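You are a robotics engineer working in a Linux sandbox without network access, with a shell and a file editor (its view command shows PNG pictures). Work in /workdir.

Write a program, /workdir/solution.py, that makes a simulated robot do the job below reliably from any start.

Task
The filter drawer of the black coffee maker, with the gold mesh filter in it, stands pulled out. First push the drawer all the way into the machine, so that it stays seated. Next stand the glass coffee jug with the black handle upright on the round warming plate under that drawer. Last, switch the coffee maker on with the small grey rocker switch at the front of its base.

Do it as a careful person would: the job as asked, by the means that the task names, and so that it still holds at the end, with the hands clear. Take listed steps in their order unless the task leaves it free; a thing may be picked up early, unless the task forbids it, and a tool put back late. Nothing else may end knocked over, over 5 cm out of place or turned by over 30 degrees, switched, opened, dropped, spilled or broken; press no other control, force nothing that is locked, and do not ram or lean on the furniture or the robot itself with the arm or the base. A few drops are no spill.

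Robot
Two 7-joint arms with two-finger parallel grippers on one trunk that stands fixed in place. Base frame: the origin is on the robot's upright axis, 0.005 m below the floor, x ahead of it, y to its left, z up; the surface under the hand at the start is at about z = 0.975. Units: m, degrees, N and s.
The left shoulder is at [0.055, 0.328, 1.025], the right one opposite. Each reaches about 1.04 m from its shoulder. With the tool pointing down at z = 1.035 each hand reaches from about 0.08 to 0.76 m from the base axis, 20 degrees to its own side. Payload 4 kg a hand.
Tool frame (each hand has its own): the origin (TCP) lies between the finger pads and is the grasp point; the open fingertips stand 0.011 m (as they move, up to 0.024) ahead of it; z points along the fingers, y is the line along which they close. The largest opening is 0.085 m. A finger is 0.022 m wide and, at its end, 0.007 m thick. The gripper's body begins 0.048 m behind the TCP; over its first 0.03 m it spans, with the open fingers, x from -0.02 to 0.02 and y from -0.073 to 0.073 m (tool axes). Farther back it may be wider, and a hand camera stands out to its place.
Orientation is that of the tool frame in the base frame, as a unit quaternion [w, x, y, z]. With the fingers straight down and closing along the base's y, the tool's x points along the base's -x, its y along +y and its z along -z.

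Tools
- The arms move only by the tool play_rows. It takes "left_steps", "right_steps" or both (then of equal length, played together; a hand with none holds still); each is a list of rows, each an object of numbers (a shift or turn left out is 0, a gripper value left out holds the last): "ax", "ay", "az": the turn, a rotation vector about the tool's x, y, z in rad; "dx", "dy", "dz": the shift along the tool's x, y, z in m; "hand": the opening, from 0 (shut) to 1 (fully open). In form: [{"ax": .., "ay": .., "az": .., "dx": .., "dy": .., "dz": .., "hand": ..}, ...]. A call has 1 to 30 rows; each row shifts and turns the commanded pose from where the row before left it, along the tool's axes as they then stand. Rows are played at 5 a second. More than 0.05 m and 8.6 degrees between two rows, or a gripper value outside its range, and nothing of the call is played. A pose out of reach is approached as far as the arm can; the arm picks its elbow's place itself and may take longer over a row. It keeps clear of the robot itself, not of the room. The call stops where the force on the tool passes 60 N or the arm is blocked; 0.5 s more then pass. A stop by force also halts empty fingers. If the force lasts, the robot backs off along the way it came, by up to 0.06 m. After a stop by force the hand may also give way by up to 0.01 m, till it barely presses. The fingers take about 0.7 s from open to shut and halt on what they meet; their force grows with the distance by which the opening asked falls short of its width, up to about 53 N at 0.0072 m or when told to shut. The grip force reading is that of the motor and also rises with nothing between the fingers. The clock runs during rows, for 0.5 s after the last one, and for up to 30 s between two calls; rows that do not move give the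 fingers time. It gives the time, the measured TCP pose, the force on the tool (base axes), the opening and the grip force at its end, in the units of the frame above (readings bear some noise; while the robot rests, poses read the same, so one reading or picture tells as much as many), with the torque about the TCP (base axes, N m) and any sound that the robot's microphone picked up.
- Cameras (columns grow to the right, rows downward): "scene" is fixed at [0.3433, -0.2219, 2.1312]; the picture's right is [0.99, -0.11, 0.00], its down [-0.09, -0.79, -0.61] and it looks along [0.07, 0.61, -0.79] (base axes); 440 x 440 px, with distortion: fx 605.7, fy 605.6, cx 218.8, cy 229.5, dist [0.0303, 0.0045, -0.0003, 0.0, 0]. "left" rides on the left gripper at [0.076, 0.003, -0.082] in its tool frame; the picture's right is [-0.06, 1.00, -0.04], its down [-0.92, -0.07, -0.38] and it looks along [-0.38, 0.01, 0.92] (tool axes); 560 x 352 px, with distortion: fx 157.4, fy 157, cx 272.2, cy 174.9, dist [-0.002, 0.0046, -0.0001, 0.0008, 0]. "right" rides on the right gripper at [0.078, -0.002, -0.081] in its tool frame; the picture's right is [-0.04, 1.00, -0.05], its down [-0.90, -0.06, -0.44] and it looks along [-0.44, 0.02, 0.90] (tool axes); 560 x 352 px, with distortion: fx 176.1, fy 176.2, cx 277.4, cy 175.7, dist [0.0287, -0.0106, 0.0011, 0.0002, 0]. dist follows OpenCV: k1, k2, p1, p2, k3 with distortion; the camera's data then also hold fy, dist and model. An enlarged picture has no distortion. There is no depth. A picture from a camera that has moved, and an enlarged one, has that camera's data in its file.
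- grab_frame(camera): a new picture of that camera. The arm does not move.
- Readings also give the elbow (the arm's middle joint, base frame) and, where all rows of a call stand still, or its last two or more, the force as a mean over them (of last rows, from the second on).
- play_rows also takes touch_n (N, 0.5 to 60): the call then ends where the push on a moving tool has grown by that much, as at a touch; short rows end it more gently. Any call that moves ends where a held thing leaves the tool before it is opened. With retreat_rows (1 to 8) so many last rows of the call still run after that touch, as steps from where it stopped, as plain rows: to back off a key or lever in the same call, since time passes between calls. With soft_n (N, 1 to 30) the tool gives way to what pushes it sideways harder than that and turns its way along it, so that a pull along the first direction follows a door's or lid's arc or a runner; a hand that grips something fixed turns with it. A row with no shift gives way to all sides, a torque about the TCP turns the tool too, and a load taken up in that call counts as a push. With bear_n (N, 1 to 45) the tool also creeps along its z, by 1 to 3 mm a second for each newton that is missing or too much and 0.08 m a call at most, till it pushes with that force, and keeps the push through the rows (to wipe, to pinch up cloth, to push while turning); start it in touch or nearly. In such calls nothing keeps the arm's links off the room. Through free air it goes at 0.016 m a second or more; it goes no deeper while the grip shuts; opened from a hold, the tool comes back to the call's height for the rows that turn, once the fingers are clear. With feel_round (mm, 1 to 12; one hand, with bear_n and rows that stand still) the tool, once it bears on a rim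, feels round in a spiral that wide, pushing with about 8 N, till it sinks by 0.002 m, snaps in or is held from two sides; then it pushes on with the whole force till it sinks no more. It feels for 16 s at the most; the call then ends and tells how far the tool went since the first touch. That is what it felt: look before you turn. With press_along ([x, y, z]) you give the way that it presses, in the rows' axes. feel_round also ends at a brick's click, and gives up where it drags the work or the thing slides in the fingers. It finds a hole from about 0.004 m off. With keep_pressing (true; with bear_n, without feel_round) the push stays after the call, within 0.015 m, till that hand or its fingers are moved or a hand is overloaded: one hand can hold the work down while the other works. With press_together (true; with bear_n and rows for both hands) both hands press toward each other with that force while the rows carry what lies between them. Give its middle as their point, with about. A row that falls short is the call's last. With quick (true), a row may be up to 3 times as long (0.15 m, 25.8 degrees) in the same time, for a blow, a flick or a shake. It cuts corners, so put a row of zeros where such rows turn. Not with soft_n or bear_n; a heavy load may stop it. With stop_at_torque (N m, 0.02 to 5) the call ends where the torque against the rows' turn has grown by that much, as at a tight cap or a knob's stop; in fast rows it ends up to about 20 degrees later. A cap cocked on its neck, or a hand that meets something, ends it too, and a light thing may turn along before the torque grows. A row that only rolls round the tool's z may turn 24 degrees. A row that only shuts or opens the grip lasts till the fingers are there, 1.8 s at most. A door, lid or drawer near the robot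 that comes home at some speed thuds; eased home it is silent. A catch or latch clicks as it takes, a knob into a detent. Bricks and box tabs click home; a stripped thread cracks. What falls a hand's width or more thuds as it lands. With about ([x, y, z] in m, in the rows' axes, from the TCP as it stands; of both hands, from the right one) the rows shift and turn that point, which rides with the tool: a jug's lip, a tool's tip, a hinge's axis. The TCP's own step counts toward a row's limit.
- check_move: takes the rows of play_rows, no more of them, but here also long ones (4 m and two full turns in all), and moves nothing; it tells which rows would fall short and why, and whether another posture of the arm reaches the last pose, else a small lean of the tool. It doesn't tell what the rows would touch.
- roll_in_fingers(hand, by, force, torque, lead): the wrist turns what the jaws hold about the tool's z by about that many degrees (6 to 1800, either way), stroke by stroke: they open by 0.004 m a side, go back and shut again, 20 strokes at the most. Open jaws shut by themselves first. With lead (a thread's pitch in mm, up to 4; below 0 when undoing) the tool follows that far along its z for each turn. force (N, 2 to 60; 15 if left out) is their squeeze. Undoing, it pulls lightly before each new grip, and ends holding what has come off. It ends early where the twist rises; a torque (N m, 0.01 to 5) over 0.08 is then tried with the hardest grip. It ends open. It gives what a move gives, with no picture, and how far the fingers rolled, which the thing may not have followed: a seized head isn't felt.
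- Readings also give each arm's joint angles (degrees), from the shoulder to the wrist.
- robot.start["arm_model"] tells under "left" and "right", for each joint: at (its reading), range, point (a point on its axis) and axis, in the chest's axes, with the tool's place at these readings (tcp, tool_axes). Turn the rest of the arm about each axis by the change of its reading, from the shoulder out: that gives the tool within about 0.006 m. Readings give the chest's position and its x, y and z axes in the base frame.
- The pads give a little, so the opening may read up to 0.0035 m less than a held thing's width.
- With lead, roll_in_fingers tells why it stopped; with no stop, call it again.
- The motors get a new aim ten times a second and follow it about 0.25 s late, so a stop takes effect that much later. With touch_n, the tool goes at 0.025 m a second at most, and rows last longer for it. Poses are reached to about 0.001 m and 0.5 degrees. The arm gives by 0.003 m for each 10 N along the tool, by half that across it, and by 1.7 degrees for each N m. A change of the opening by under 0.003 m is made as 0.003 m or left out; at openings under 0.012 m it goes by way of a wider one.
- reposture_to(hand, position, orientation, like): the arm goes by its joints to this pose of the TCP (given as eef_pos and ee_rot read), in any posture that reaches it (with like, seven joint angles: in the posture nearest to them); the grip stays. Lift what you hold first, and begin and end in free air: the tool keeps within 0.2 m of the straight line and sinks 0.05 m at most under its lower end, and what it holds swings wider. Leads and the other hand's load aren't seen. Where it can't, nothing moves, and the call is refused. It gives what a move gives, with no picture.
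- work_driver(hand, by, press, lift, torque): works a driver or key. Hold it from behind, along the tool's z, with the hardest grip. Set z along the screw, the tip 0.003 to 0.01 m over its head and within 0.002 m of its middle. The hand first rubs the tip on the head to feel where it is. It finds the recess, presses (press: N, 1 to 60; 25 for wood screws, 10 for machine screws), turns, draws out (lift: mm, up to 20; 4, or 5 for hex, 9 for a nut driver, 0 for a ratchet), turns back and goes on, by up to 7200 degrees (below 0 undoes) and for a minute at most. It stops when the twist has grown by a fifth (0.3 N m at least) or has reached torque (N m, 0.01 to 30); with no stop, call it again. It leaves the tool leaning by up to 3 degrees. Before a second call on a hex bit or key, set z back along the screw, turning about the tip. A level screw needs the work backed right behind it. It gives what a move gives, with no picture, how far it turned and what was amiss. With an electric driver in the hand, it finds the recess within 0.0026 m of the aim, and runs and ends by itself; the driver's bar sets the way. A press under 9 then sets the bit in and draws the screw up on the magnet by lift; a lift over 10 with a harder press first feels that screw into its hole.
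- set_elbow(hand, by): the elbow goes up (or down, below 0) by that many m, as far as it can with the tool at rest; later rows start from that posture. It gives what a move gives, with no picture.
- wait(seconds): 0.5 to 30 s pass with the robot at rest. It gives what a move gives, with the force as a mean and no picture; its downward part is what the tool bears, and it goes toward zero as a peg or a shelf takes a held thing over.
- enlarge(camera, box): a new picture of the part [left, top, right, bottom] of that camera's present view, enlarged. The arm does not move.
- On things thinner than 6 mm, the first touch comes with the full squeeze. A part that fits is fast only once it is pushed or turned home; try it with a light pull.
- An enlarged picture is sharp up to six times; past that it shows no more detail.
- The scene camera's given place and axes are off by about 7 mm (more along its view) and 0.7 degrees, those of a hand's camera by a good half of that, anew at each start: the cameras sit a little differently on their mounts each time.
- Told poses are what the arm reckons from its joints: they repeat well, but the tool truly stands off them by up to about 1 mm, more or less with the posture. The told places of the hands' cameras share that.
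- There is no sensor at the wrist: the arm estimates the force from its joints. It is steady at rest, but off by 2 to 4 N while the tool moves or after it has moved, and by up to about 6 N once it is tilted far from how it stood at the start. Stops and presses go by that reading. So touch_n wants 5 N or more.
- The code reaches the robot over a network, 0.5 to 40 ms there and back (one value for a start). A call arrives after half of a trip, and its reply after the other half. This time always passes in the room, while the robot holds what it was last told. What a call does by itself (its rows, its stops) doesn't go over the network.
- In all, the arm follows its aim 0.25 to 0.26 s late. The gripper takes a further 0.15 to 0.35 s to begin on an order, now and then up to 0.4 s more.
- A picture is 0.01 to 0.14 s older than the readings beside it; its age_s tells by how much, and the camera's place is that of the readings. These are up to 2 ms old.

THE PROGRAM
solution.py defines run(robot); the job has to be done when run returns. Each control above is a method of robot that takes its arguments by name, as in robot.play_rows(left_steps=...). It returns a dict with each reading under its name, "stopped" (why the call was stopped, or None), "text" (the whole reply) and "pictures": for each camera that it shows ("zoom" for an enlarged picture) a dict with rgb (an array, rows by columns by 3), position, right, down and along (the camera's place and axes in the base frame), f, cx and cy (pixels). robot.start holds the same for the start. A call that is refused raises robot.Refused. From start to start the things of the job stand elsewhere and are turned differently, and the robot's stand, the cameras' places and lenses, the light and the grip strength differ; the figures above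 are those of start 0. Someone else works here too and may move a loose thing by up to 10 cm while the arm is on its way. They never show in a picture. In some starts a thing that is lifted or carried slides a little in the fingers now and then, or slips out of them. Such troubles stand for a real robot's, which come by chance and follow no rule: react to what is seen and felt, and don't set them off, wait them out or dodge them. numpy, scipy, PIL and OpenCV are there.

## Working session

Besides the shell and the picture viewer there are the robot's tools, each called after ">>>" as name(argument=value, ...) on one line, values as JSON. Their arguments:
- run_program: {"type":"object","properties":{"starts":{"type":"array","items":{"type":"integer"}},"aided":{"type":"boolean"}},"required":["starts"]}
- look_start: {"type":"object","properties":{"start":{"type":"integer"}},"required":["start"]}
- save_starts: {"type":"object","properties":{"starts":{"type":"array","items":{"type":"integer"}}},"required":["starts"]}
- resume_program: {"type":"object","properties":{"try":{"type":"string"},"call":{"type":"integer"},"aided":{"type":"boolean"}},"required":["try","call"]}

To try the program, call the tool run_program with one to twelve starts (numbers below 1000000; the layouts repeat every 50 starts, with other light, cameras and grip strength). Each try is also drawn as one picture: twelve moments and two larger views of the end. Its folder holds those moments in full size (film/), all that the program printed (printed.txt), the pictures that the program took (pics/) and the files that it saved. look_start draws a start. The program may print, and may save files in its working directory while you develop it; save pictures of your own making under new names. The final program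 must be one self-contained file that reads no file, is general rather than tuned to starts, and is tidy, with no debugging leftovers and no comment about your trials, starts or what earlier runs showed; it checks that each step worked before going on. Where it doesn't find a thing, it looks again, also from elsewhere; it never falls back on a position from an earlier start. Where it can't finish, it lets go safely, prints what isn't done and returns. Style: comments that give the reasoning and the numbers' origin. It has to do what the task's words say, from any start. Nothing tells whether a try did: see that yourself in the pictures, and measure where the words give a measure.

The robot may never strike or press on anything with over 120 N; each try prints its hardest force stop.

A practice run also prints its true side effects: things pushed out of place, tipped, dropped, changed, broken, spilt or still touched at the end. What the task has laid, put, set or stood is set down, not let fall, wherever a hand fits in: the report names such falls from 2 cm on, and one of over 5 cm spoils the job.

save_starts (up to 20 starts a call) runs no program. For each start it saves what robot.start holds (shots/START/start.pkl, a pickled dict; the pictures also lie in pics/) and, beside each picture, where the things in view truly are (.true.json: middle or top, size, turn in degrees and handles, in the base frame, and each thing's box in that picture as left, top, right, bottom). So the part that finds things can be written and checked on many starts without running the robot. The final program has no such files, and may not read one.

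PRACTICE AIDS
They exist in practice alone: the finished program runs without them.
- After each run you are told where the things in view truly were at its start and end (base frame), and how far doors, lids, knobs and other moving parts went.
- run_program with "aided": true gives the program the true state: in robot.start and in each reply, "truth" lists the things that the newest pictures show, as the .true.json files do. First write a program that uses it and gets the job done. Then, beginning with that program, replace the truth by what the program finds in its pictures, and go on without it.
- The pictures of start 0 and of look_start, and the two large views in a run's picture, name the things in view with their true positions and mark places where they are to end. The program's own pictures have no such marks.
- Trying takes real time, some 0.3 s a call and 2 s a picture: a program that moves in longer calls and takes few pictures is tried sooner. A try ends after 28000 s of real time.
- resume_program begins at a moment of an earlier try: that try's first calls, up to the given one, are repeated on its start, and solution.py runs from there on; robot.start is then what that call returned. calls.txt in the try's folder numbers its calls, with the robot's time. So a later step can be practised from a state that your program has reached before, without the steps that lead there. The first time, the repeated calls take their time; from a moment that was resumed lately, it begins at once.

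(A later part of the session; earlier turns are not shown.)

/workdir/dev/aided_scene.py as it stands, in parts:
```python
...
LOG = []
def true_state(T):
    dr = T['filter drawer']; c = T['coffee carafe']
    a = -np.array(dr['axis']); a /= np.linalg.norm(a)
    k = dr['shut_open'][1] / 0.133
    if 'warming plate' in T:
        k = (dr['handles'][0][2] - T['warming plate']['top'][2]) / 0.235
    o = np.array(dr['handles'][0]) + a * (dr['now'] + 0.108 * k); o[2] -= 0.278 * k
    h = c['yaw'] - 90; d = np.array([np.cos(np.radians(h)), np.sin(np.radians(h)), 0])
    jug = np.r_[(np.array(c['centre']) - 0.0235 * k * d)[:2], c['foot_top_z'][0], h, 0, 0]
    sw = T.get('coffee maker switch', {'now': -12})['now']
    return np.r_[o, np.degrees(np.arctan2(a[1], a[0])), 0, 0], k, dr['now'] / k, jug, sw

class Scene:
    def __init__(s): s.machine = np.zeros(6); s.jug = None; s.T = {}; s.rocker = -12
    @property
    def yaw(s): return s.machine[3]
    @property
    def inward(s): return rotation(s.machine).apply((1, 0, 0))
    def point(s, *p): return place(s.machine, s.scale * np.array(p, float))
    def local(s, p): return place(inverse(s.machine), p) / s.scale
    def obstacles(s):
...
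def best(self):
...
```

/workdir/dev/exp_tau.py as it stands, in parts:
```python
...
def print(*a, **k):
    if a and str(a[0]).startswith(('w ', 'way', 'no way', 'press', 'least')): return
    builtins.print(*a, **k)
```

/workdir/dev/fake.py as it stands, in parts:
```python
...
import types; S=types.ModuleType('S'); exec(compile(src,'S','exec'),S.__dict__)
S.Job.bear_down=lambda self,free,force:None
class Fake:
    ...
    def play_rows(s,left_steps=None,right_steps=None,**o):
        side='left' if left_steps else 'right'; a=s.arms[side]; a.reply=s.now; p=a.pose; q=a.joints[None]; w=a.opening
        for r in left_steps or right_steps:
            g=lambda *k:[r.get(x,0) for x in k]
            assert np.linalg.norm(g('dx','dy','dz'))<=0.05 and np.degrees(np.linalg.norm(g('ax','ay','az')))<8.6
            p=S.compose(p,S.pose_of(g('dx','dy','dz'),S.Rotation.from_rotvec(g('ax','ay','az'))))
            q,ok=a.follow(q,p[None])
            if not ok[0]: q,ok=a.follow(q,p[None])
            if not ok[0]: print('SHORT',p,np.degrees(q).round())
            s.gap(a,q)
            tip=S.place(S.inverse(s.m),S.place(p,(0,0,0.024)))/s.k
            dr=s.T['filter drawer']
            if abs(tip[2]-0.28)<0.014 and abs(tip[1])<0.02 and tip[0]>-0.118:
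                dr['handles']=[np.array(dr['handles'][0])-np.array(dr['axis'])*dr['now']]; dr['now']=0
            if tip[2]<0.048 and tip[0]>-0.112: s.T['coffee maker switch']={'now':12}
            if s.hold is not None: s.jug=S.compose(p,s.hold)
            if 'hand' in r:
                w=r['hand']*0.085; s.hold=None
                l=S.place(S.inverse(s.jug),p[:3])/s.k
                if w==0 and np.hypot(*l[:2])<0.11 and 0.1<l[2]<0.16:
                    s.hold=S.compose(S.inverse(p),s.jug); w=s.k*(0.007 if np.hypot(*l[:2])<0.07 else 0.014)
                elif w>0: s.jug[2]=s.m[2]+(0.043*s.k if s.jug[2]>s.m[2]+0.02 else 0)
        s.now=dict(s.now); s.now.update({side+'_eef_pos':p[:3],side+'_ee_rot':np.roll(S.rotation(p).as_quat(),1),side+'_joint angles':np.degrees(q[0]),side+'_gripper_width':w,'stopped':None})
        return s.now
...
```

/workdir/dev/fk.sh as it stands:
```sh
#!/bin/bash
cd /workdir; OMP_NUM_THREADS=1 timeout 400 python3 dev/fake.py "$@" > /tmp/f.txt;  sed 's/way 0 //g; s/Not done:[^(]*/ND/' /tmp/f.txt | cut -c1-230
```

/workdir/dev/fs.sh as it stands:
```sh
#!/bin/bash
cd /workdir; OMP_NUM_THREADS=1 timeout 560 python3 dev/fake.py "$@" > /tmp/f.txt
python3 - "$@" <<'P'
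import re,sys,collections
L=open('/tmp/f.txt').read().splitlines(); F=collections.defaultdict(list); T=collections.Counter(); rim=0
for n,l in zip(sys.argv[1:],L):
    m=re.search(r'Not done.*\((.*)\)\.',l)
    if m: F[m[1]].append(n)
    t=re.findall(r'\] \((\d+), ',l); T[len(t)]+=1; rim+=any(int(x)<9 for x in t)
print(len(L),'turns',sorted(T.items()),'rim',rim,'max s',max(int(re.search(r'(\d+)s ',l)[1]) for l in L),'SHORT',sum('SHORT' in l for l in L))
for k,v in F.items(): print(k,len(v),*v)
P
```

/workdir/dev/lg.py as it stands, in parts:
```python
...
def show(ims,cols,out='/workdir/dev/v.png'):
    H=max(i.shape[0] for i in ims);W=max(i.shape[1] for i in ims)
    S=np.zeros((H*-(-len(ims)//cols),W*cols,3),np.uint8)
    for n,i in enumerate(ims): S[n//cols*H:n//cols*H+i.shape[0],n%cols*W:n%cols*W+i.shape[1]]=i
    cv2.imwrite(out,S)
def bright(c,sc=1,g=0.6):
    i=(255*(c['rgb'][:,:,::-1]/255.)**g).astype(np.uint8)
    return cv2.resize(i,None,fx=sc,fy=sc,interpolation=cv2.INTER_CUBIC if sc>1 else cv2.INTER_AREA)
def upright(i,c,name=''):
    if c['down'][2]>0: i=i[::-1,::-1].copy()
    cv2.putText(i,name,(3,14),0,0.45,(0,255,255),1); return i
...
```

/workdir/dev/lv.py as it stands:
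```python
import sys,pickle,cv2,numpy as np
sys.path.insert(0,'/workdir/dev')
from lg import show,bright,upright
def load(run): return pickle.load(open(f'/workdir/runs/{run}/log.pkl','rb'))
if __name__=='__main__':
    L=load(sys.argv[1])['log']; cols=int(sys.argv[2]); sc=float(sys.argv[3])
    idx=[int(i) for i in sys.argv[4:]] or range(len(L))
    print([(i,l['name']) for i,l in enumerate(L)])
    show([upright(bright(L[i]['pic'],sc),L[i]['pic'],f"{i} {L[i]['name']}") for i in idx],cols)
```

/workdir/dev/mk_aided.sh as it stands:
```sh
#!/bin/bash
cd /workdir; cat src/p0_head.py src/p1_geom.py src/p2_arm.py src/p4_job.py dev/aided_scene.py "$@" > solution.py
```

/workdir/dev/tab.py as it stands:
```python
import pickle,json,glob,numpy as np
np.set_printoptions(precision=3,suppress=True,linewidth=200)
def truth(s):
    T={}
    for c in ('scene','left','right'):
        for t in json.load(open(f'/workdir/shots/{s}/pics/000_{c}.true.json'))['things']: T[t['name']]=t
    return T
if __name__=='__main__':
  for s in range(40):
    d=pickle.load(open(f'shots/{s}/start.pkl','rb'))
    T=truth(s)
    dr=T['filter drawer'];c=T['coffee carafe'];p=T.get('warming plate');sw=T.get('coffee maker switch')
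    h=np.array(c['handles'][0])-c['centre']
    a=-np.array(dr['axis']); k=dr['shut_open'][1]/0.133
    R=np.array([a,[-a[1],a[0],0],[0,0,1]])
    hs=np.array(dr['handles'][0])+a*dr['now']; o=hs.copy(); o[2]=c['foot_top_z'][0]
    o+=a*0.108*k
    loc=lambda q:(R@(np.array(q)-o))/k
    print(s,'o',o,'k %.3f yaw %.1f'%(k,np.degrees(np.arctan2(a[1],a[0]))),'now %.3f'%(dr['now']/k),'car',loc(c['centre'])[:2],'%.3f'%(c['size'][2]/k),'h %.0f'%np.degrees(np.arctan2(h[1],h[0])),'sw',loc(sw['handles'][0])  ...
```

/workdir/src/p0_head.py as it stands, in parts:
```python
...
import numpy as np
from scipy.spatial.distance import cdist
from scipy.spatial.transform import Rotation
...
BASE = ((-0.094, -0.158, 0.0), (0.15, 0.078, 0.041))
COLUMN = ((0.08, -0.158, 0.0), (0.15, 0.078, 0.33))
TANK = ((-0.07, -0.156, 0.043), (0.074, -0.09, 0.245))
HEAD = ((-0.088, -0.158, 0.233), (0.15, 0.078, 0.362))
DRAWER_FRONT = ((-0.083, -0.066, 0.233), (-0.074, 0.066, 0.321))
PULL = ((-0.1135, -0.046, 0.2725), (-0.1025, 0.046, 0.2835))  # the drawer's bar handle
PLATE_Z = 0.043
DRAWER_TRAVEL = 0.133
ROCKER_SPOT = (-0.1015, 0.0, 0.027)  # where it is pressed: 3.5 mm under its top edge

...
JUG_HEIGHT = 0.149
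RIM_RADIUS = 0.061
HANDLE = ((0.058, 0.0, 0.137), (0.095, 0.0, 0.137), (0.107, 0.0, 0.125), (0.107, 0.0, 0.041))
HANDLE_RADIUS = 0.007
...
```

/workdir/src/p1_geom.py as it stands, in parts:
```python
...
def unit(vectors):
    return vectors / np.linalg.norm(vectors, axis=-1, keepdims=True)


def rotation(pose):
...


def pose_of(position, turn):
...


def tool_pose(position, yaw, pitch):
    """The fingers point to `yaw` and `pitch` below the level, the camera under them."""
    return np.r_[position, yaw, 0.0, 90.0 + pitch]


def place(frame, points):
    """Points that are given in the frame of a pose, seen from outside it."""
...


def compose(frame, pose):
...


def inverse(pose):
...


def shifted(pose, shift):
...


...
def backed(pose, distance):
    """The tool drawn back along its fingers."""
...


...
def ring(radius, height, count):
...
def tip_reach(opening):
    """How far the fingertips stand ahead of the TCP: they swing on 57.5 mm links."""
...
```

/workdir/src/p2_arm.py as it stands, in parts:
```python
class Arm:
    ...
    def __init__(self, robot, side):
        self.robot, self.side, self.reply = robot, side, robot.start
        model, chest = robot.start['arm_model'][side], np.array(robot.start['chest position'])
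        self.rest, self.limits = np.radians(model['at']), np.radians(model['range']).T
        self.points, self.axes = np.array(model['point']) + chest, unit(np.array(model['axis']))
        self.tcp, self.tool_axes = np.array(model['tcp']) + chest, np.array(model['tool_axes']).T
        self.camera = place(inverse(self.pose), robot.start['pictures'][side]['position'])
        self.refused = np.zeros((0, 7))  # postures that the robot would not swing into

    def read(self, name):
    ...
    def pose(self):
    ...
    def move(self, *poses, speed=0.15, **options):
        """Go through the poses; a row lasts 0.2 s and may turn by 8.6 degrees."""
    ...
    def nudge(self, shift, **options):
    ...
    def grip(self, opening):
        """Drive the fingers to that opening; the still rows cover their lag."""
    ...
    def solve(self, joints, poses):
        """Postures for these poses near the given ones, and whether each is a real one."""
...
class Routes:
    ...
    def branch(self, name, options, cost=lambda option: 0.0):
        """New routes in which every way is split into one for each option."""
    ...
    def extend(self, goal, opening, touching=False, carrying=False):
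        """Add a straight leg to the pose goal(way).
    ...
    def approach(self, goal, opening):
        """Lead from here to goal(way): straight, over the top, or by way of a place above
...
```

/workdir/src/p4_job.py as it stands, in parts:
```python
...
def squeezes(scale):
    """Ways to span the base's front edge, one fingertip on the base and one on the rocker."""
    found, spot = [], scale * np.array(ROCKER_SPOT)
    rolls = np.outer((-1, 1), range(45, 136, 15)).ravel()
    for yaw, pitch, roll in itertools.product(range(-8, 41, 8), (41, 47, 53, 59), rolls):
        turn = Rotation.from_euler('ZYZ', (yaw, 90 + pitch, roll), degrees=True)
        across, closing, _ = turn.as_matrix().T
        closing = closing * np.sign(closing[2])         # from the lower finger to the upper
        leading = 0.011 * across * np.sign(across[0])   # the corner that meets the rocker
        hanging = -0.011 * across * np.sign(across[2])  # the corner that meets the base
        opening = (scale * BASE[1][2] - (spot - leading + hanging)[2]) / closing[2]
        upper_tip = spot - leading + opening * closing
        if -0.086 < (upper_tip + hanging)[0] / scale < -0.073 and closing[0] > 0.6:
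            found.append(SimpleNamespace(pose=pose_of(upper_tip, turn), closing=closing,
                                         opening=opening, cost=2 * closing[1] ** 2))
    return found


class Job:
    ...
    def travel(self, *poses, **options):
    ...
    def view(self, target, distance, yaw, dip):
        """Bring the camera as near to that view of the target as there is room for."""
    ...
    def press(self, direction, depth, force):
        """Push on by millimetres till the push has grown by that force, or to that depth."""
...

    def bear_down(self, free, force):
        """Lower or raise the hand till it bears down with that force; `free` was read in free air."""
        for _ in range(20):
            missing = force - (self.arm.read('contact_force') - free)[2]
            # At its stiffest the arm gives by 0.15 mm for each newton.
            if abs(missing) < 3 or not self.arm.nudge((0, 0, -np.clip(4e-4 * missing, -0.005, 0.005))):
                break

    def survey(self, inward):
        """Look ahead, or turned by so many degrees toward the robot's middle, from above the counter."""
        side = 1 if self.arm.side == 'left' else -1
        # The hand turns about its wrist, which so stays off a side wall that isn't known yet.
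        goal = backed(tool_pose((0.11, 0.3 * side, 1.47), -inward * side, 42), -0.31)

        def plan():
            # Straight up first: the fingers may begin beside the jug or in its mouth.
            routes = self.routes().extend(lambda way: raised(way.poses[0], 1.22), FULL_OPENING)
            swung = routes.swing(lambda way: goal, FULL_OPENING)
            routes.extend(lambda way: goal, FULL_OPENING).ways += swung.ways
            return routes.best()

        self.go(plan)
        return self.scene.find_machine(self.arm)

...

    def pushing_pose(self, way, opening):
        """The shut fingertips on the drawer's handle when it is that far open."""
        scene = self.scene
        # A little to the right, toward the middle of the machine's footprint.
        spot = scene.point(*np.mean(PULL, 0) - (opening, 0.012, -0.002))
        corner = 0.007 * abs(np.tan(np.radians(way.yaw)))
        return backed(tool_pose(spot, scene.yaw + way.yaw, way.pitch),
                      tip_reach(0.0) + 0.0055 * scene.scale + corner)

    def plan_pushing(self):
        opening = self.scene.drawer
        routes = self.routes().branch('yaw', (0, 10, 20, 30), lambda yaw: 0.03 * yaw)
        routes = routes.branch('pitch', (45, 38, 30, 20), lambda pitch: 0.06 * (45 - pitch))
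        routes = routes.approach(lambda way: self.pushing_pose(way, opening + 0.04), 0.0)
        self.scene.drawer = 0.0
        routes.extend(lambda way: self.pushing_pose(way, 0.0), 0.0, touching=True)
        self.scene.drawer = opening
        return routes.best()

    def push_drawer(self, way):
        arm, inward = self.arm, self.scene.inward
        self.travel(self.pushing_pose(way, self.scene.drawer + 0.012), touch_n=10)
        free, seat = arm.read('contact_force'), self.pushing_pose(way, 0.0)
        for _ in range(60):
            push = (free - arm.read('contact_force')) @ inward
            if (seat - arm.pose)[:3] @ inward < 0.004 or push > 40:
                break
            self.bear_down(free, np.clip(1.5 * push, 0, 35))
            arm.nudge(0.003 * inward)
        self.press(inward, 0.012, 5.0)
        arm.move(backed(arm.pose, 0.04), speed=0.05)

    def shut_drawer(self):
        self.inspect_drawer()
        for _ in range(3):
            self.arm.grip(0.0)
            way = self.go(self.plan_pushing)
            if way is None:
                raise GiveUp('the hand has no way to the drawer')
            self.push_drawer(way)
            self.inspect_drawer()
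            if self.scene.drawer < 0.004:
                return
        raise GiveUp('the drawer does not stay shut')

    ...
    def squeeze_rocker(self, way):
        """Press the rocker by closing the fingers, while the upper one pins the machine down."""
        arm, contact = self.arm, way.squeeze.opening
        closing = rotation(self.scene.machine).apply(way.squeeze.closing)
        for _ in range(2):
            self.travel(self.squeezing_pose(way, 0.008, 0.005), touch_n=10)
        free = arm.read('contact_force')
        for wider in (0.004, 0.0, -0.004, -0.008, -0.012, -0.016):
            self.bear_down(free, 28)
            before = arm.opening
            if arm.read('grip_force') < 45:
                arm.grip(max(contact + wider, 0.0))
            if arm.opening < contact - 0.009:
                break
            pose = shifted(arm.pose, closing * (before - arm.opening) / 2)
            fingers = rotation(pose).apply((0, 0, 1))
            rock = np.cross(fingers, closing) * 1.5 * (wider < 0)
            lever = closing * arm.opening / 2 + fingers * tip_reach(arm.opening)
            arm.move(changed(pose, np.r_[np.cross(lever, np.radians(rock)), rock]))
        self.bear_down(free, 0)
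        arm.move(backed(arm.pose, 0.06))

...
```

```bash
cd /workdir && python3 - <<'E'
s=open('src/p4_job.py').read()
s=s.replace("if -0.086 < (upper_tip + hanging)[0] / scale < -0.073 and closing[0] > 0.6:","if -0.081 < (upper_tip + hanging)[0] / scale < -0.069 and closing[0] > 0.6:")
s=s.replace("(41, 47, 53, 59), rolls)","(41, 47, 53, 59, 64), rolls)").replace("range(45, 136, 15)","range(50, 131, 10)")
s=s.replace("for wider in (0.004, 0.0, -0.004, -0.008, -0.012, -0.016):\n            self.bear_down(free, 28)","for wider in (0.004, 0.0, -0.004, -0.008, -0.012):\n            self.bear_down(free, 24, floor)")
s=s.replace("""        free = arm.read('contact_force')
        for wider""","""        free, floor = arm.read('contact_force'), arm.pose[2] - 0.014
        for wider""")
s=s.replace("if arm.opening < contact - 0.009:","if arm.opening < contact - 0.007:")
s=s.replace("self.bear_down(free, 0)\n","self.bear_down(free, 0, floor)\n")
a=s.index("    def bear_down("); b=s.index("    def survey(")
s=s[:a]+'''    def bear_down(self, free, force, floor):
        """Raise or lower the hand, not under the floor, till it bears down with that force.

        `free` is the force as it was read in free air.
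        """
        for _ in range(20):
            missing = force - (self.arm.read('contact_force') - free)[2]
            # Reaching out like this the arm gives by 0.6 mm or more for each newton.
            sink = min(np.clip(4e-4 * missing, -0.005, 0.005), self.arm.pose[2] - floor)
            if abs(sink) < 0.001 or not self.arm.nudge((0, 0, -sink)):
                break

'''+s[b:]
a=s.index("    def pushing_pose("); b=s.index("    def shut_drawer(")
s=s[:a]+'''    def pushing_pose(self, way, opening):
        """The shut fingertips on the front of the drawer when it is that far open.

        The fingers pass 4 mm over the drawer's handle, so they can't slip when they bear down.
        """
        scene = self.scene
        yaw, pitch = np.radians((way.yaw, way.pitch))
        (front, _, _), (bar_x, _, bar_z) = DRAWER_FRONT[0], np.mean(PULL, 0)
        # A little to the right, toward the middle of the machine's footprint.
        bar = scene.point(bar_x - opening, -0.012, bar_z)
        # 0.011 and 0.007 are a finger's half width and thickness, 0.0055 is the bar's radius.
        over_bar = bar + (0, 0, (0.011 + 0.0055 * scene.scale) / np.cos(pitch) + 0.004)
        ahead = (scene.scale * (front - bar_x) - 0.007 * np.sin(yaw)) / np.cos(yaw)
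        reach = (ahead - 0.011 * np.sin(pitch)) / np.cos(pitch)
        return backed(tool_pose(over_bar, scene.yaw + way.yaw, way.pitch), tip_reach(0.0) - reach)

    def plan_pushing(self):
        opening = self.scene.drawer
        routes = self.routes().branch('yaw', (0, 10, 20, 30), lambda yaw: 0.03 * yaw)
        routes = routes.branch('pitch', (45, 38, 30, 20), lambda pitch: 0.03 * abs(38 - pitch))
        routes = routes.approach(lambda way: backed(self.pushing_pose(way, opening), 0.06), 0.0)
        routes.extend(lambda way: self.pushing_pose(way, opening), 0.0, touching=True)
        self.scene.drawer = 0.0
        routes.extend(lambda way: self.pushing_pose(way, 0.0), 0.0, touching=True)
        self.scene.drawer = opening
        return routes.best()

    def push_drawer(self, way):
        arm, inward = self.arm, self.scene.inward
        self.travel(backed(self.pushing_pose(way, self.scene.drawer), 0.01), touch_n=10)
        free, seat = arm.read('contact_force'), self.pushing_pose(way, 0.0)
        for _ in range(50):
            push, left = (free - arm.read('contact_force')) @ inward, (seat - arm.pose)[:3] @ inward
            if left < 0.003 or push > 40:
                break
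            balance = (0.28 * push + 0.5) / (0.02 + left)
            self.bear_down(free, np.clip(min(balance, 5 * (push - 3)), 0, 35), seat[2] - 0.012)
            arm.nudge(0.004 * inward)
        self.press(inward, 0.012, 5.0)
        self.bear_down(free, 0, seat[2] - 0.012)
        arm.move(backed(shifted(arm.pose, (0, 0, 0.015)), 0.06), speed=0.05)

'''+s[b:]
open('src/p4_job.py','w').write(s)
E
dev/mk_aided.sh; time timeout 570 dev/fs.sh $(seq 0 39)
```

```text
multiprocessing.pool.RemoteTraceback: 
"""
Traceback (most recent call last):
  File "/workdir/dev/fake.py", line 52, in one
    with contextlib.redirect_stdout(o): f=Fake(n,jug); j=S.compose(S.inverse(f.m),f.jug); S.run(f)
                                                                                          ~~~~~^^^
  File "S", line 1071, in run
  File "S", line 945, in run
  File "S", line 708, in shut_drawer
  File "S", line 695, in push_drawer
TypeError: <lambda>() takes 3 positional arguments but 4 were given
"""

The above exception was the direct cause of the following exception:

Traceback (most recent call last):
  File "/workdir/dev/fake.py", line 64, in <module>
    for r in P.imap(one,[case(n) for n in sys.argv[1:]]): print(r,end='',flush=True)
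             ~~~~~~^^^^^^^^^^^^^^^^^^^^^^^^^^^^^^^^^^^^^
TypeError: <lambda>() takes 3 positional arguments but 4 were given
Traceback (most recent call last):
  File "<stdin>", line 7, in <module>
ValueError: max() iterable argument is empty

real	0m1.539s
user	0m2.444s
sys	0m0.345s
```

```bash
cd /workdir && sed -i 's/lambda self,free,force:None/lambda *a:None/; s/abs(tip\[2\]-0.28)<0.014 and abs(tip\[1\])<0.02 and tip\[0\]>-0.118/abs(tip[2]-0.285)<0.02 and abs(tip[1])<0.03 and tip[0]>-0.099/' dev/fake.py; time timeout 570 dev/fs.sh $(seq 0 39)
```

```text
40 turns [(0, 1), (1, 33), (2, 6)] rim 15 max s 23 SHORT 0
the hand has no way to the switch 1 37
real	4m45.387s
user	8m32.694s
sys	0m45.301s
```

```bash
cd /workdir && python3 - <<'E'
s=open('src/p4_job.py').read()
a=s.index("        if -0.081 < (upper_tip"); b=s.index("    return found")
s=s[:a]+'''        inset = (upper_tip + hanging)[0] - scale * BASE[0][0]  # of the foothold from the edge
        if 0.008 < inset < 0.025 * scale and closing[0] > 0.6:
            found.append(SimpleNamespace(
                pose=pose_of(upper_tip, turn), closing=closing, opening=opening,
                least=opening - (inset - 0.003) / closing[0],
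                cost=2 * closing[1] ** 2 + 1000 * max(0.012 - inset, 0.0)))
'''+s[b:]
s=s.replace("arm.grip(max(contact + wider, 0.0))","arm.grip(max(contact + wider, way.squeeze.least))")
open('src/p4_job.py','w').write(s)
E
dev/mk_aided.sh; dev/fk.sh 37 0 1; python3 dev/lv.py 022_start19 3 0.75 0 1 2 3 4 5 7 8 10 11 12 13; cat dev/lg.py
```

```text
== 37 jug [-0.349  0.013] -106  3s -0.002 [18, 0] 3.1 swing | 2.2  30 30 | 2.7  (0.0, 15, -24) | - 11.0  [-0.18  0.01] (7, 180, 45) -44 210 | 2.7  210 210 (14, 180, 39) | 1.7  (array([ -75.,   34., -166.]), array([0.79, 0.22, 0.57
== 0 jug [-0.327  0.045] -27  20s 0.015 [18, 2] - 4.1 swing [-0.18  0.01] (14, 0, 90) -123 210 | 3.6 swing 210 210 (14, 180, 39) | 0.9  (array([ 89., -34., 166.]), array([ 0.82, -0.01,  0.57]), 25) | 
== 1 jug [-0.248 -0.072] -169  16s 0.015 [18, 0] - 4.6 swing [-0.18  0.01] (12, 0, 90) 19 210 | 5.8 swing 210 187 (12, 180, 45) | 3.3 swing (array([ 113.,  -29., -168.]), array([0.81, 0.34, 0.48]), 34) | 
[(0, 'survey'), (1, 'base'), (2, 'drawer'), (3, 'pads'), (4, 'base'), (5, 'drawer'), (6, 'pads'), (7, 'base'), (8, 'drawer'), (9, 'pads'), (10, 'jug_any'), (11, 'jug_search'), (12, 'jug_zoom'), (13, 'jug_near'), (14, 'jug_held'), (15, 'pads'), (16, 'jug_held'), (17, 'pads'), (18, 'jug_any'), (19, 'jug_zoom'), (20, 'jug_near'), (21, 'jug_any'), (22, 'jug_search'), (23, 'jug_zoom'), (24, 'jug_near'), (25, 'jug_held'), (26, 'pads'), (27, 'jug_held'), (28, 'pads'), (29, 'jug_any'), (30, 'jug_zoom'), (31, 'jug_near'), (32, 'jug_held'), (33, 'pads'), (34, 'jug_held'), (35, 'pads'), (36, 'jug_any'), (37, 'jug_zoom'), (38, 'jug_near'), (39, 'jug_held'), (40, 'pads'), (41, 'jug_held'), (42, 'pads'), (43, 'jug_any'), (44, 'jug_zoom'), (45, 'sw_full'), (46, 'sw_base'), (47, 'switch'), (48, 'sw_full'), (49, 'sw_base'),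 (50, 'switch'), (51, 'sw_full'), (52, 'sw_base'), (53, 'switch')]
import sys,cv2,numpy as np,pickle
def load(run): return {n:(list(r['pictures'].values())[0],r.get('truth'),p,R) for n,r,p,R in pickle.load(open(f'/workdir/runs/{run}/log.pkl','rb'))}
def show(ims,cols,out='/workdir/dev/v.png'):
    H=max(i.shape[0] for i in ims);W=max(i.shape[1] for i in ims)
    S=np.zeros((H*-(-len(ims)//cols),W*cols,3),np.uint8)
    for n,i in enumerate(ims): S[n//cols*H:n//cols*H+i.shape[0],n%cols*W:n%cols*W+i.shape[1]]=i
    cv2.imwrite(out,S)
def bright(c,sc=1,g=0.6):
    i=(255*(c['rgb'][:,:,::-1]/255.)**g).astype(np.uint8)
    return cv2.resize(i,None,fx=sc,fy=sc,interpolation=cv2.INTER_CUBIC if sc>1 else cv2.INTER_AREA)
def upright(i,c,name=''):
    if c['down'][2]>0: i=i[::-1,::-1].copy()
    cv2.putText(i,name,(3,14),0,0.45,(0,255,255),1); return i
if __name__=='__main__':
    L=load(sys.argv[1]); cols=int(sys.argv[2]); sc=float(sys.argv[3])
    show([upright(bright(L[n][0],sc),L[n][0],n) for n in sys.argv[4:] or L],cols)
```

View /workdir/dev/v.png

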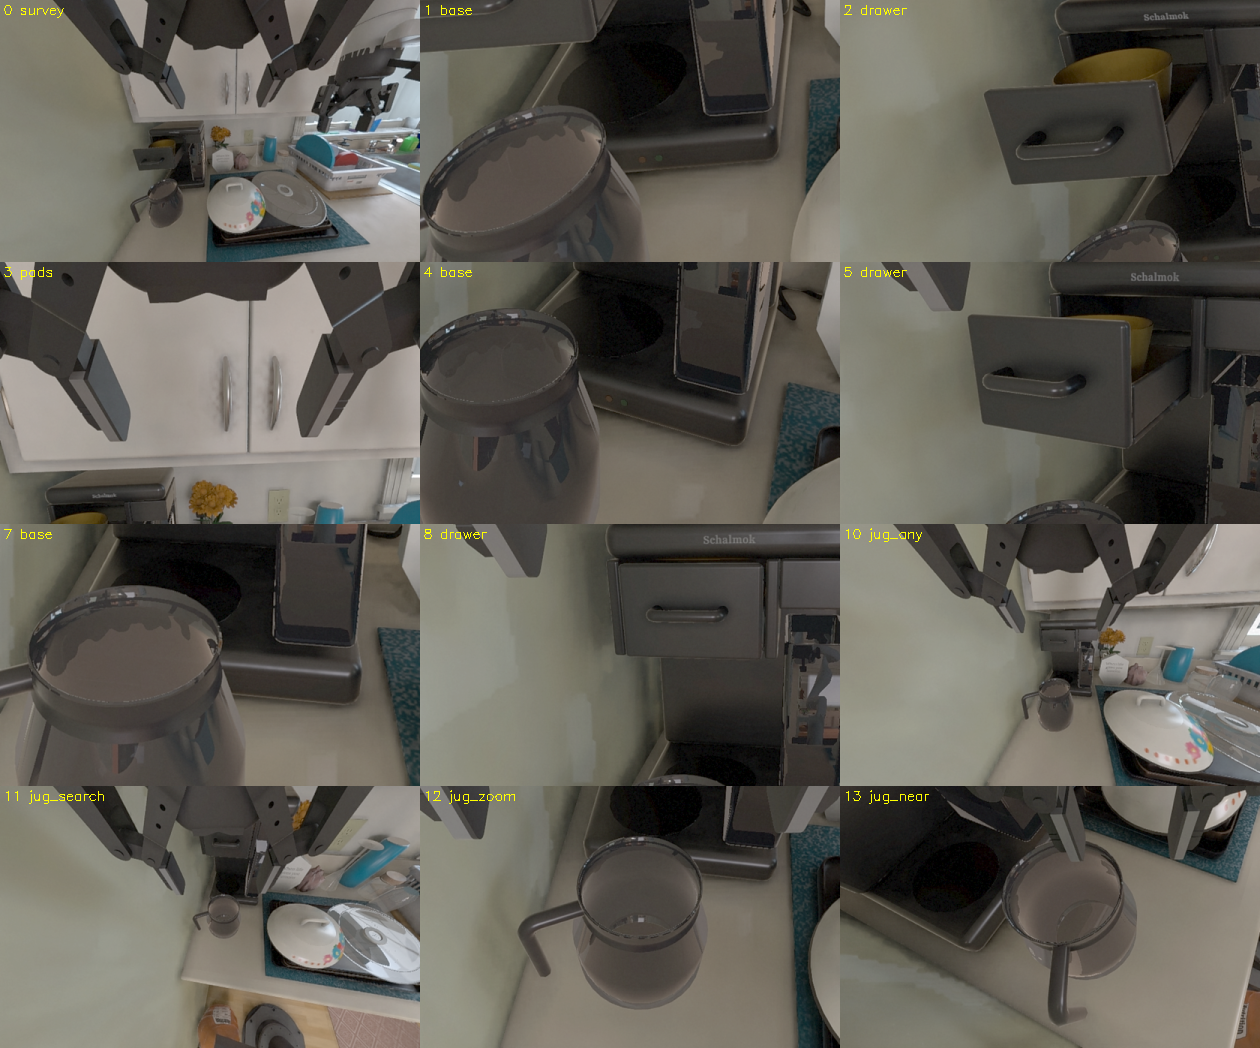

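```bash
cd /workdir && python3 dev/lv.py 022_start19 3 0.75 14 31 32 38 39 41 44 45 46 47 50 53 >/dev/null
```

```text
(no output)
```

View /workdir/dev/v.png

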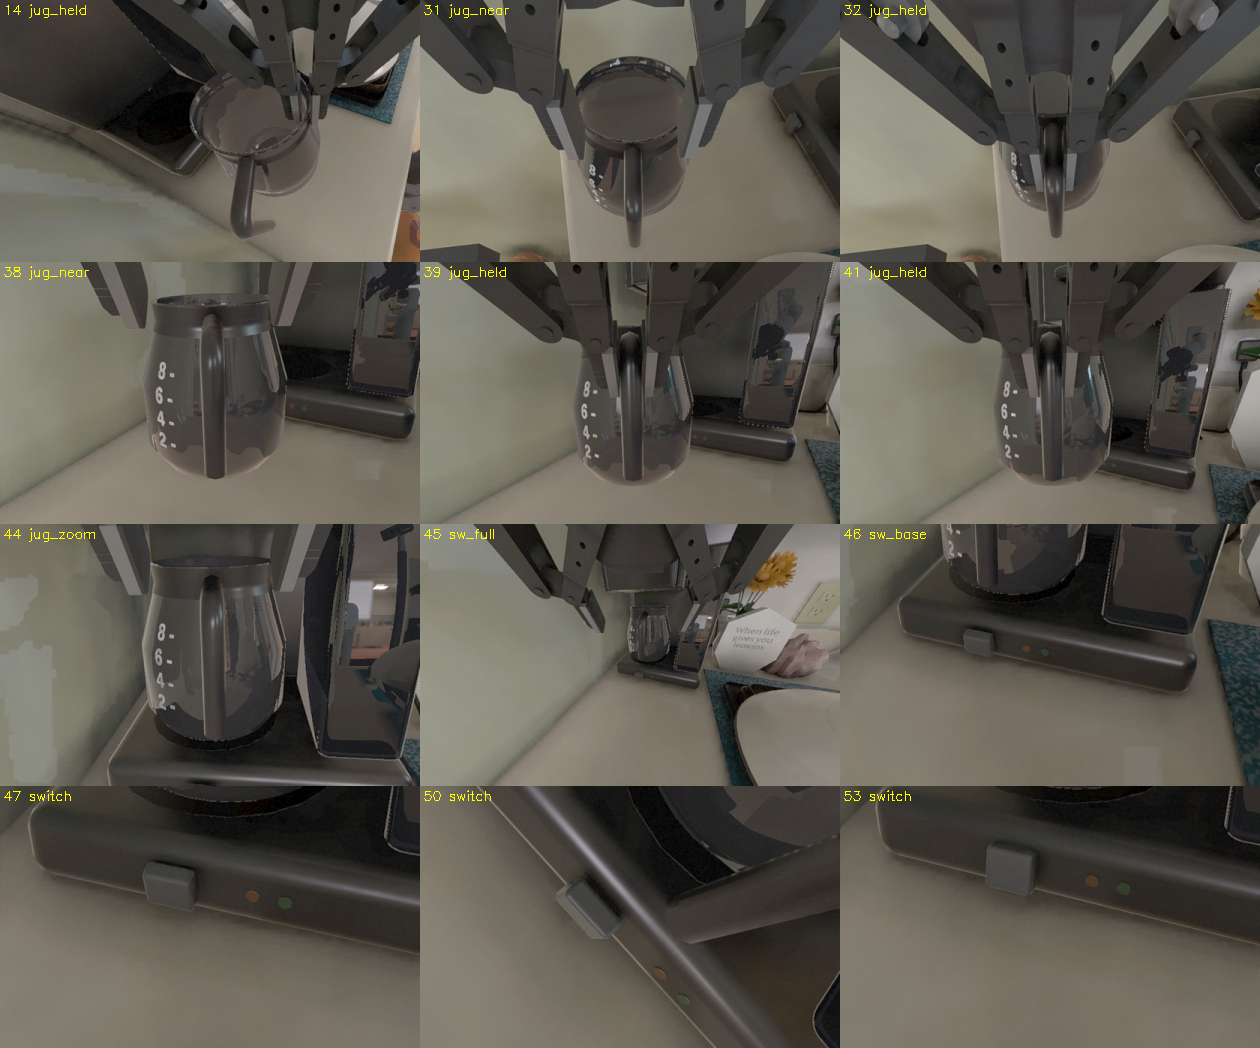

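```bash
cd /workdir && cat > src/p3_sight.py <<'E'


def solid(points, rounding=0.0, shade=0):
    """A convex body round the points.

    All bodies are darker than the room. Shade tells how one looks before the
    others: 1 lighter, -1 darker, 0 either way.
    """
    if rounding:
        grid = np.array(list(itertools.product((-1, -0.42, 0, 0.42, 1), repeat=3)))
        ball = rounding * unit(grid[np.abs(grid).max(1) == 1])
        points = (np.asarray(points)[:, None] + ball).reshape(-1, 3)
    hull = ConvexHull(points)
    return SimpleNamespace(corners=hull.points[hull.vertices], shade=shade,
                           faces=np.unique(hull.equations.round(6), axis=0))


def corners(box, margin=0.0):
    return np.array(list(itertools.product(*(np.array(box) + ((-margin,), (margin,))).T)))


def block(box, rounding=0.0, shade=0):
    return solid(corners(box, -rounding), rounding, shade)


def lathed(*profile):
    return np.concatenate([ring(radius, height, 48) for radius, height in profile])


def outline(body, eye, spacing):
    """Points on the body's outline, that many radians apart for the eye, and their normals."""
    rays = unit(body.corners - eye)
    middle = unit(rays.mean(0))
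    flat = rays @ null_space([middle]) / np.maximum(rays @ middle, 0.05)[:, None]
    loop = ConvexHull(flat).vertices
    loop = np.r_[loop, loop[0]]
    arc = np.r_[0.0, np.cumsum(np.linalg.norm(np.diff(rays[loop], axis=0), axis=1))]
    at = np.arange(spacing / 2, arc[-1], spacing)
    points = np.stack([np.interp(at, arc, values) for values in body.corners[loop].T], 1)
    normals = unit(np.cross(rays[loop[:-1]], rays[loop[1:]]))[np.searchsorted(arc, at) - 1]
    return points, normals * -np.sign(normals @ middle)[:, None]


def ray_entries(body, eye, points):
    """Where the rays from the eye enter the body: 1 is at the points, inf is nowhere."""
    height = body.faces[:, :3] @ eye + body.faces[:, 3]
    slope = (points - eye) @ body.faces[:, :3].T + 1e-12
    crossing = -height / slope
    entry = np.where(slope < 0, crossing, 0.0).max(1)
    return np.where(entry < np.where(slope > 0, crossing, np.inf).min(1), entry, np.inf)


BODIES = {
    'machine': [
        block(BASE, 0.01), block(COLUMN, 0.01), block(TANK, 0.006), block(HEAD, 0.01),
        solid(lathed((0.062, PLATE_Z - 0.0002), (0.062, PLATE_Z)), shade=-1),
        *(solid(lathed((0.003, 0), (0.003, 0.0002))[:, ::-1] + (-0.0952, y, 0.022), shade=1)
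          for y in (-0.038, -0.053))],
    'drawer': [block(DRAWER_FRONT, 0.002), block(PULL, 0.0054),
               block(((-0.076, -0.06, 0.236), (0.06, 0.06, 0.285)))],
    'rocker': [block(((-0.006, -0.011, -0.01), (0.004, 0.011, 0.01)), 0.001, shade=1)],
    'jug': [solid(lathed((0.045, 0), (0.06, 0.012), (0.067, 0.035), (0.067, 0.075), (0.057, 0.127))),
            solid(lathed((0.058, 0.127), (RIM_RADIUS, JUG_HEIGHT))),
            *(solid(HANDLE[i:i + 2], HANDLE_RADIUS) for i in range(3))],
    'hand': [block(((-0.011, y, -0.026), (0.011, y + 0.007, 0.011))) for y in (-0.0496, 0.0426)],
}


class Picture:
    """An enlarged picture of the hand's camera that just holds the points, or all its view."""

    def __init__(self, arm, points=None):
        size = np.array(arm.lens['rgb'].shape[1::-1])
        low, part = np.zeros(2), 1.0
        if points is not None:
            seen = (place(inverse(arm.pose), points) - arm.camera) @ arm.camera_axes.T
            pixels = np.clip(self.pixels(arm.lens, seen), 0, size)
            part = np.clip(1.1 * (np.ptp(pixels, axis=0) / size).max(), 1 / 6, 1)
            low = np.clip((pixels.min(0) + pixels.max(0) - part * size) / 2, 0, size - part * size)
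        box = np.r_[low, low + part * size].astype(int).tolist()
        self.data = arm.robot.enlarge(camera=arm.side, box=box)['pictures']['zoom']
        self.side, self.hand, self.opening = arm.side, arm.pose, arm.opening
        axes = Rotation.from_matrix([self.data[name] for name in ('right', 'down', 'along')])
        self.camera = pose_of(self.data['position'], axes.inv())
        grey = cv2.GaussianBlur(self.data['rgb'].mean(2, dtype=np.float32), (0, 0), 0.8)
        # Ratios of brightness don't depend on the light; the offset keeps down the grain.
        self.level = np.log(grey + 0.15 * np.percentile(grey, 90))

    @staticmethod
    def pixels(lens, seen):
        return lens['f'] * seen[..., :2] / np.maximum(seen[..., 2:], 0.005) + (lens['cx'], lens['cy'])

    def without_hand(self):
        """The brightness levels, blanked where the gripper is in the picture."""
        level, half, tip = self.level.copy(), self.opening / 2, tip_reach(self.opening)
        finger = np.r_[corners(((-0.011, half, tip), (0.011, half + 0.008, tip)), 0.002),
                       corners(((-0.02, half, tip - 0.05), (0.02, half + 0.03, tip - 0.045)), 0.002)]
        links = np.r_[finger[8:], corners(((-0.02, 0.008, -0.095), (0.02, 0.065, -0.095)))]
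        body = corners(((-0.036, -0.04, -0.1), (0.036, 0.04, -0.07)))
        to_camera = compose(inverse(self.camera), self.hand)
        for piece in (finger, finger * (1, -1, 1), links, links * (1, -1, 1), body):
            pixels = self.pixels(self.data, place(to_camera, piece)).astype(np.int32)
            cv2.fillConvexPoly(level, cv2.convexHull(pixels), np.nan)
        return level

    def sample(self, level, seen):
        """The levels at points of the camera's frame; NaN where they aren't in view."""
        pixels = self.pixels(self.data, seen)
        return map_coordinates(level, (pixels[..., 1], pixels[..., 0]), order=1, cval=np.nan)


class Estimate:
    """All that is unknown as one vector with its covariance, refined picture by picture."""
    SLOTS = {'left': slice(0, 6), 'right': slice(6, 12),  # how the cameras are off their told poses
             'machine': slice(12, 18), 'scale': 18, 'drawer': 19, 'rocker': 20,
             'jug': slice(21, 27)}                        # its height counts from the counter
    STEPS = np.r_[np.tile([1e-5] * 3 + [1e-3] * 3, 3), 1e-4, 1e-5, 1e-2, [1e-5] * 3, [1e-3] * 3]
    REACH = 45  # pixels to each side of an outline in which its edge is sought

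    def __init__(self):
        self.values, self.covariance = np.zeros(27), np.zeros((27, 27))
        for side in ('left', 'right'):
            self.assume(side, 0.0, (0.003, 0.003, 0.004, 0.3, 0.3, 0.3))

    def __getitem__(self, name):
        return self.values[self.SLOTS[name]].copy()

    def assume(self, name, value, spread):
        """Forget what was known of it, and take it to be about that."""
        slot = self.SLOTS[name]
        self.values[slot], self.covariance[slot], self.covariance[:, slot] = value, 0.0, 0.0
        self.loosen(name, spread)

    def loosen(self, name, spread):
        """Allow that it has changed by about that much."""
        extra = np.zeros(len(self.values))
        extra[self.SLOTS[name]] = np.square(spread)
        self.covariance += np.diag(extra)

    def frame(self, part, picture):
        """The matrix and the shift that take a part's points into the camera's frame."""
        machine, scale = self['machine'], self['scale']
        if part == 'hand':
            pose, scale = picture.hand, 1.0
        elif part == 'jug':
            pose = shifted(self['jug'], (0, 0, machine[2]))
        else:
            pose = compose(machine, {
                'machine': np.zeros(6),
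                'drawer': np.r_[-scale * self['drawer'], np.zeros(5)],
                'rocker': np.r_[scale * np.array(ROCKER_PIVOT), 0, 0, self['rocker']]}[part])
        pose = compose(inverse(compose(picture.camera, self[picture.side])), pose)
        return scale * rotation(pose).as_matrix(), pose[:3]

    def marks(self, picture, parts, spacing=6.0):
        """The visible outlines of the parts as marks so many pixels apart, in the camera's frame."""
        frames = {part: self.frame(part, picture) for part in parts}
        found = []
        for part, (matrix, shift) in frames.items():
            eye = np.linalg.solve(matrix, -shift)
            for index, body in enumerate(BODIES[part]):
                points, normals = outline(body, eye, spacing / picture.data['f'])
                found.append((points @ matrix.T + shift, unit(normals @ matrix.T),
                              *(np.full(len(points), value) for value in (body.shade, part, index))))
        columns = [np.concatenate(column) for column in zip(*found)]
        level = picture.level if 'hand' in parts else picture.without_hand()
        in_view = np.isfinite(picture.sample(level, columns[0]))
        points, normals, shades, names, bodies = (column[in_view] for column in columns)
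        entries = np.full(len(points), np.inf)
        for part, (matrix, shift) in frames.items():
            back = np.linalg.inv(matrix)
            beside = (points + 0.0004 * normals - shift) @ back.T
            for body in BODIES[part]:
                entries = np.minimum(entries, ray_entries(body, back @ -shift, beside))
        shades[np.isinf(entries)] = -1
        shown = entries > 1
        return SimpleNamespace(points=points[shown], normals=normals[shown], shades=shades[shown],
                               parts=names[shown], bodies=bodies[shown], level=level)

    def slopes(self, picture, marks):
        """How far each mark moves along its normal with each of the unknowns."""
        slopes = np.zeros((len(marks.points), len(self.values)))
        for part in set(marks.parts):
            own, (matrix, shift) = marks.parts == part, self.frame(part, picture)
            local = (marks.points[own] - shift) @ np.linalg.inv(matrix).T
            for i in np.flatnonzero(self.covariance.diagonal()):
                self.values[i] += self.STEPS[i]
                matrix, shift = self.frame(part, picture)
                self.values[i] -= self.STEPS[i]
                moves = local @ matrix.T + shift - marks.points[own]
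                slopes[own, i] = (moves * marks.normals[own]).sum(1) / self.STEPS[i]
        return slopes

    def fit(self, picture, parts):
        """Draw the parts' outlines onto the picture's edges; the marks tell which ones met an edge.

        Each mark is pulled by the edges in a window across it. The windows begin
        as wide as the doubt about the mark and narrow to the width of an edge.
        """
        prior, offsets = self.values.copy(), np.arange(-self.REACH, self.REACH + 1.0)
        for breadth in (1.5, 0.25, 0.0):
            marks = self.marks(picture, parts)
            pixel = np.linalg.norm(marks.points, axis=1) / picture.data['f']
            slopes = self.slopes(picture, marks) / pixel[:, None]
            across = marks.points[:, None] + (marks.normals * pixel[:, None])[:, None] * offsets[:, None]
            rise = np.nan_to_num(np.gradient(picture.sample(marks.level, across), axis=1))
            edges = np.where(marks.shades[:, None] * rise > 0, 0.0, rise ** 2)
            doubt = np.sqrt(np.einsum('ij,jk,ik->i', slopes, self.covariance, slopes))
            start = self.values.copy()
            for step in range(16):
                window = np.maximum(breadth * doubt * 0.8 ** step, 1.5 + 0.0004 / pixel)
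                at = slopes @ (self.values - start)
                pull = edges * np.exp(-0.5 * ((offsets - at[:, None]) / window[:, None]) ** 2) + 1e-12
                strength = pull.sum(1)
                goal = pull @ offsets / strength
                scatter = pull @ offsets ** 2 / strength - goal ** 2
                trust = strength ** 2 / (strength ** 2 + (0.001 * window) ** 2)
                # Neighbouring marks err alike, so only every tenth counts as a reading.
                weights = 0.1 * trust / (scatter + 0.3 + (0.0004 / pixel) ** 2)
                information = slopes.T * weights @ slopes
                covariance = np.linalg.solve(np.eye(len(prior)) + self.covariance @ information,
                                             self.covariance)
                self.values = prior + covariance @ (slopes.T * weights @ (goal - slopes @ (prior - start)))
        self.covariance = covariance
        marks.met, marks.miss = trust * (np.abs(goal - at) < 0.6 * window), (goal - at) * pixel
        return marks
E
python3 - <<'E'
s=open('/workdir/src/p0_head.py').read()
s=s.replace("from scipy.spatial.distance","from scipy.linalg import null_space\nfrom scipy.ndimage import map_coordinates\nfrom scipy.spatial import ConvexHull\nfrom scipy.spatial.distance")
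s=s.replace("ROCKER_SPOT =","ROCKER_PIVOT = (-0.094, 0.0, 0.022)\nROCKER_SPOT =")
open('/workdir/src/p0_head.py','w').write(s)
s=open('/workdir/src/p2_arm.py').read()
s=s.replace("""        self.camera = place(inverse(self.pose), robot.start['pictures'][side]['position'])
""","""        self.lens = robot.start['pictures'][side]
        self.camera = place(inverse(self.pose), self.lens['position'])
        self.camera_axes = rotation(self.pose).inv().apply(
            [self.lens[name] for name in ('right', 'down', 'along')])
""")
open('/workdir/src/p2_arm.py','w').write(s)
E
cat > dev/pv.py <<'E'
"""Perception bench on logged pictures."""
import sys,pickle,types,glob,cv2,numpy as np,warnings,time
sys.path.insert(0,'/workdir/dev')
from lg import show,bright,upright
from types import SimpleNamespace as NS
np.set_printoptions(precision=2,suppress=True,linewidth=200)
S=types.ModuleType('S')
for f in ('p0_head','p1_geom','p2_arm','p3_sight'): exec(compile(open(f'/workdir/src/{f}.py').read(),f'/workdir/src/{f}.py','exec'),S.__dict__)
a=open('/workdir/dev/aided_scene.py').read(); exec(a[a.index('def true_state'):a.index('class Scene')])
def load(run): return pickle.load(open(f'/workdir/runs/{run}/log.pkl','rb'))
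def picture(D,l):
    arm=NS(lens=D['start']['pictures'][l['side']],side=l['side'],pose=l['pose'],opening=l['opening'],robot=NS(enlarge=lambda **k:{'pictures':{'zoom':l['pic']}}))
    return S.Picture(arm)
def set_truth(E,l,sd=0.0):
    m,k,d,j,r=true_state(l['T']); E.assume('machine',m,np.array((1,1,1,200,0,0))*sd); E.assume('scale',k,2*sd); E.assume('drawer',d,0); E.assume('rocker',r,0)
    E.assume('jug',S.shifted(j,(0,0,-m[2])),np.array((1,1,0,600,0,0))*sd)
def overlay(E,P,parts,sc=2,name='',marks=None,g=0.55):
    M=E.marks(P,parts) if marks is None else marks; im=bright(P.data,sc,g)
    if marks is None or 'hand' not in parts:
        nan=cv2.resize(np.isnan(M.level).astype(np.uint8),im.shape[1::-1],interpolation=0); cv2.drawContours(im,cv2.findContours(nan,cv2.RETR_LIST,1)[0],-1,(255,120,0),1)
    for i,(p,s) in enumerate(zip(P.pixels(P.data,M.points),M.shades)):
        c={-1:(0,255,0),0:(0,255,255),1:(255,0,255)}[s]
        if hasattr(M,'met') and M.met[i]<0.5: c=(0,0,255)
        cv2.circle(im,tuple(int(v) for v in ((p+0.5)*sc-0.5)*16),14,c,-1,cv2.LINE_AA,4)
    return upright(im,P.data,name)
RUNS=[r.split('/')[-2] for r in sorted(glob.glob('/workdir/runs/*/log.pkl')) if r.split('/')[-2][:3] in ('011','012','016','017','018','021','022')]
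E
cat > /tmp/t.py <<'E'
import sys; sys.path.insert(0,'/workdir/dev')
from pv import *
ims=[]
for r in ('022_start19','022_start13','022_start37','022_start6'):
    D=load(r); l=D['log'][3]; P=picture(D,l); E=S.Estimate(); t=time.time(); M=E.fit(P,['hand']); print(l['name'],E[l['side']]*(1e3,1e3,1e3,1,1,1),M.met.mean(),time.time()-t,l['opening'])
    ims.append(overlay(E,P,['hand'],1.4,r,M))
show(ims,2)
from tab import truth
print([round((truth(n)['coffee carafe']['foot_top_z'][1]-truth(n)['coffee carafe']['foot_top_z'][0])/true_state(truth(n))[1],4) for n in range(12)])
E
OMP_NUM_THREADS=1 python3 /tmp/t.py
```

```text
pads [ 0.63 -1.57 -5.54 -0.01  0.11  0.03] 0.25841281402969946 0.011565208435058594 0.0852
pads [ 3.06 -2.31 -6.17  0.04  0.07  0.01] 0.3756597525103978 0.010862350463867188 0.0853
pads [-2.08  1.34 -1.4   0.2   0.04  0.06] 0.5332903232764524 0.01106405258178711 0.0853
pads [-3.97 -3.13  2.33 -0.06  0.05 -0.14] 0.4343643401983621 0.010740518569946289 0.0851
[0.149, 0.1491, 0.1489, 0.1478, 0.1485, 0.1487, 0.1487, 0.1484, 0.1489, 0.1493, 0.1484, 0.1491]
```

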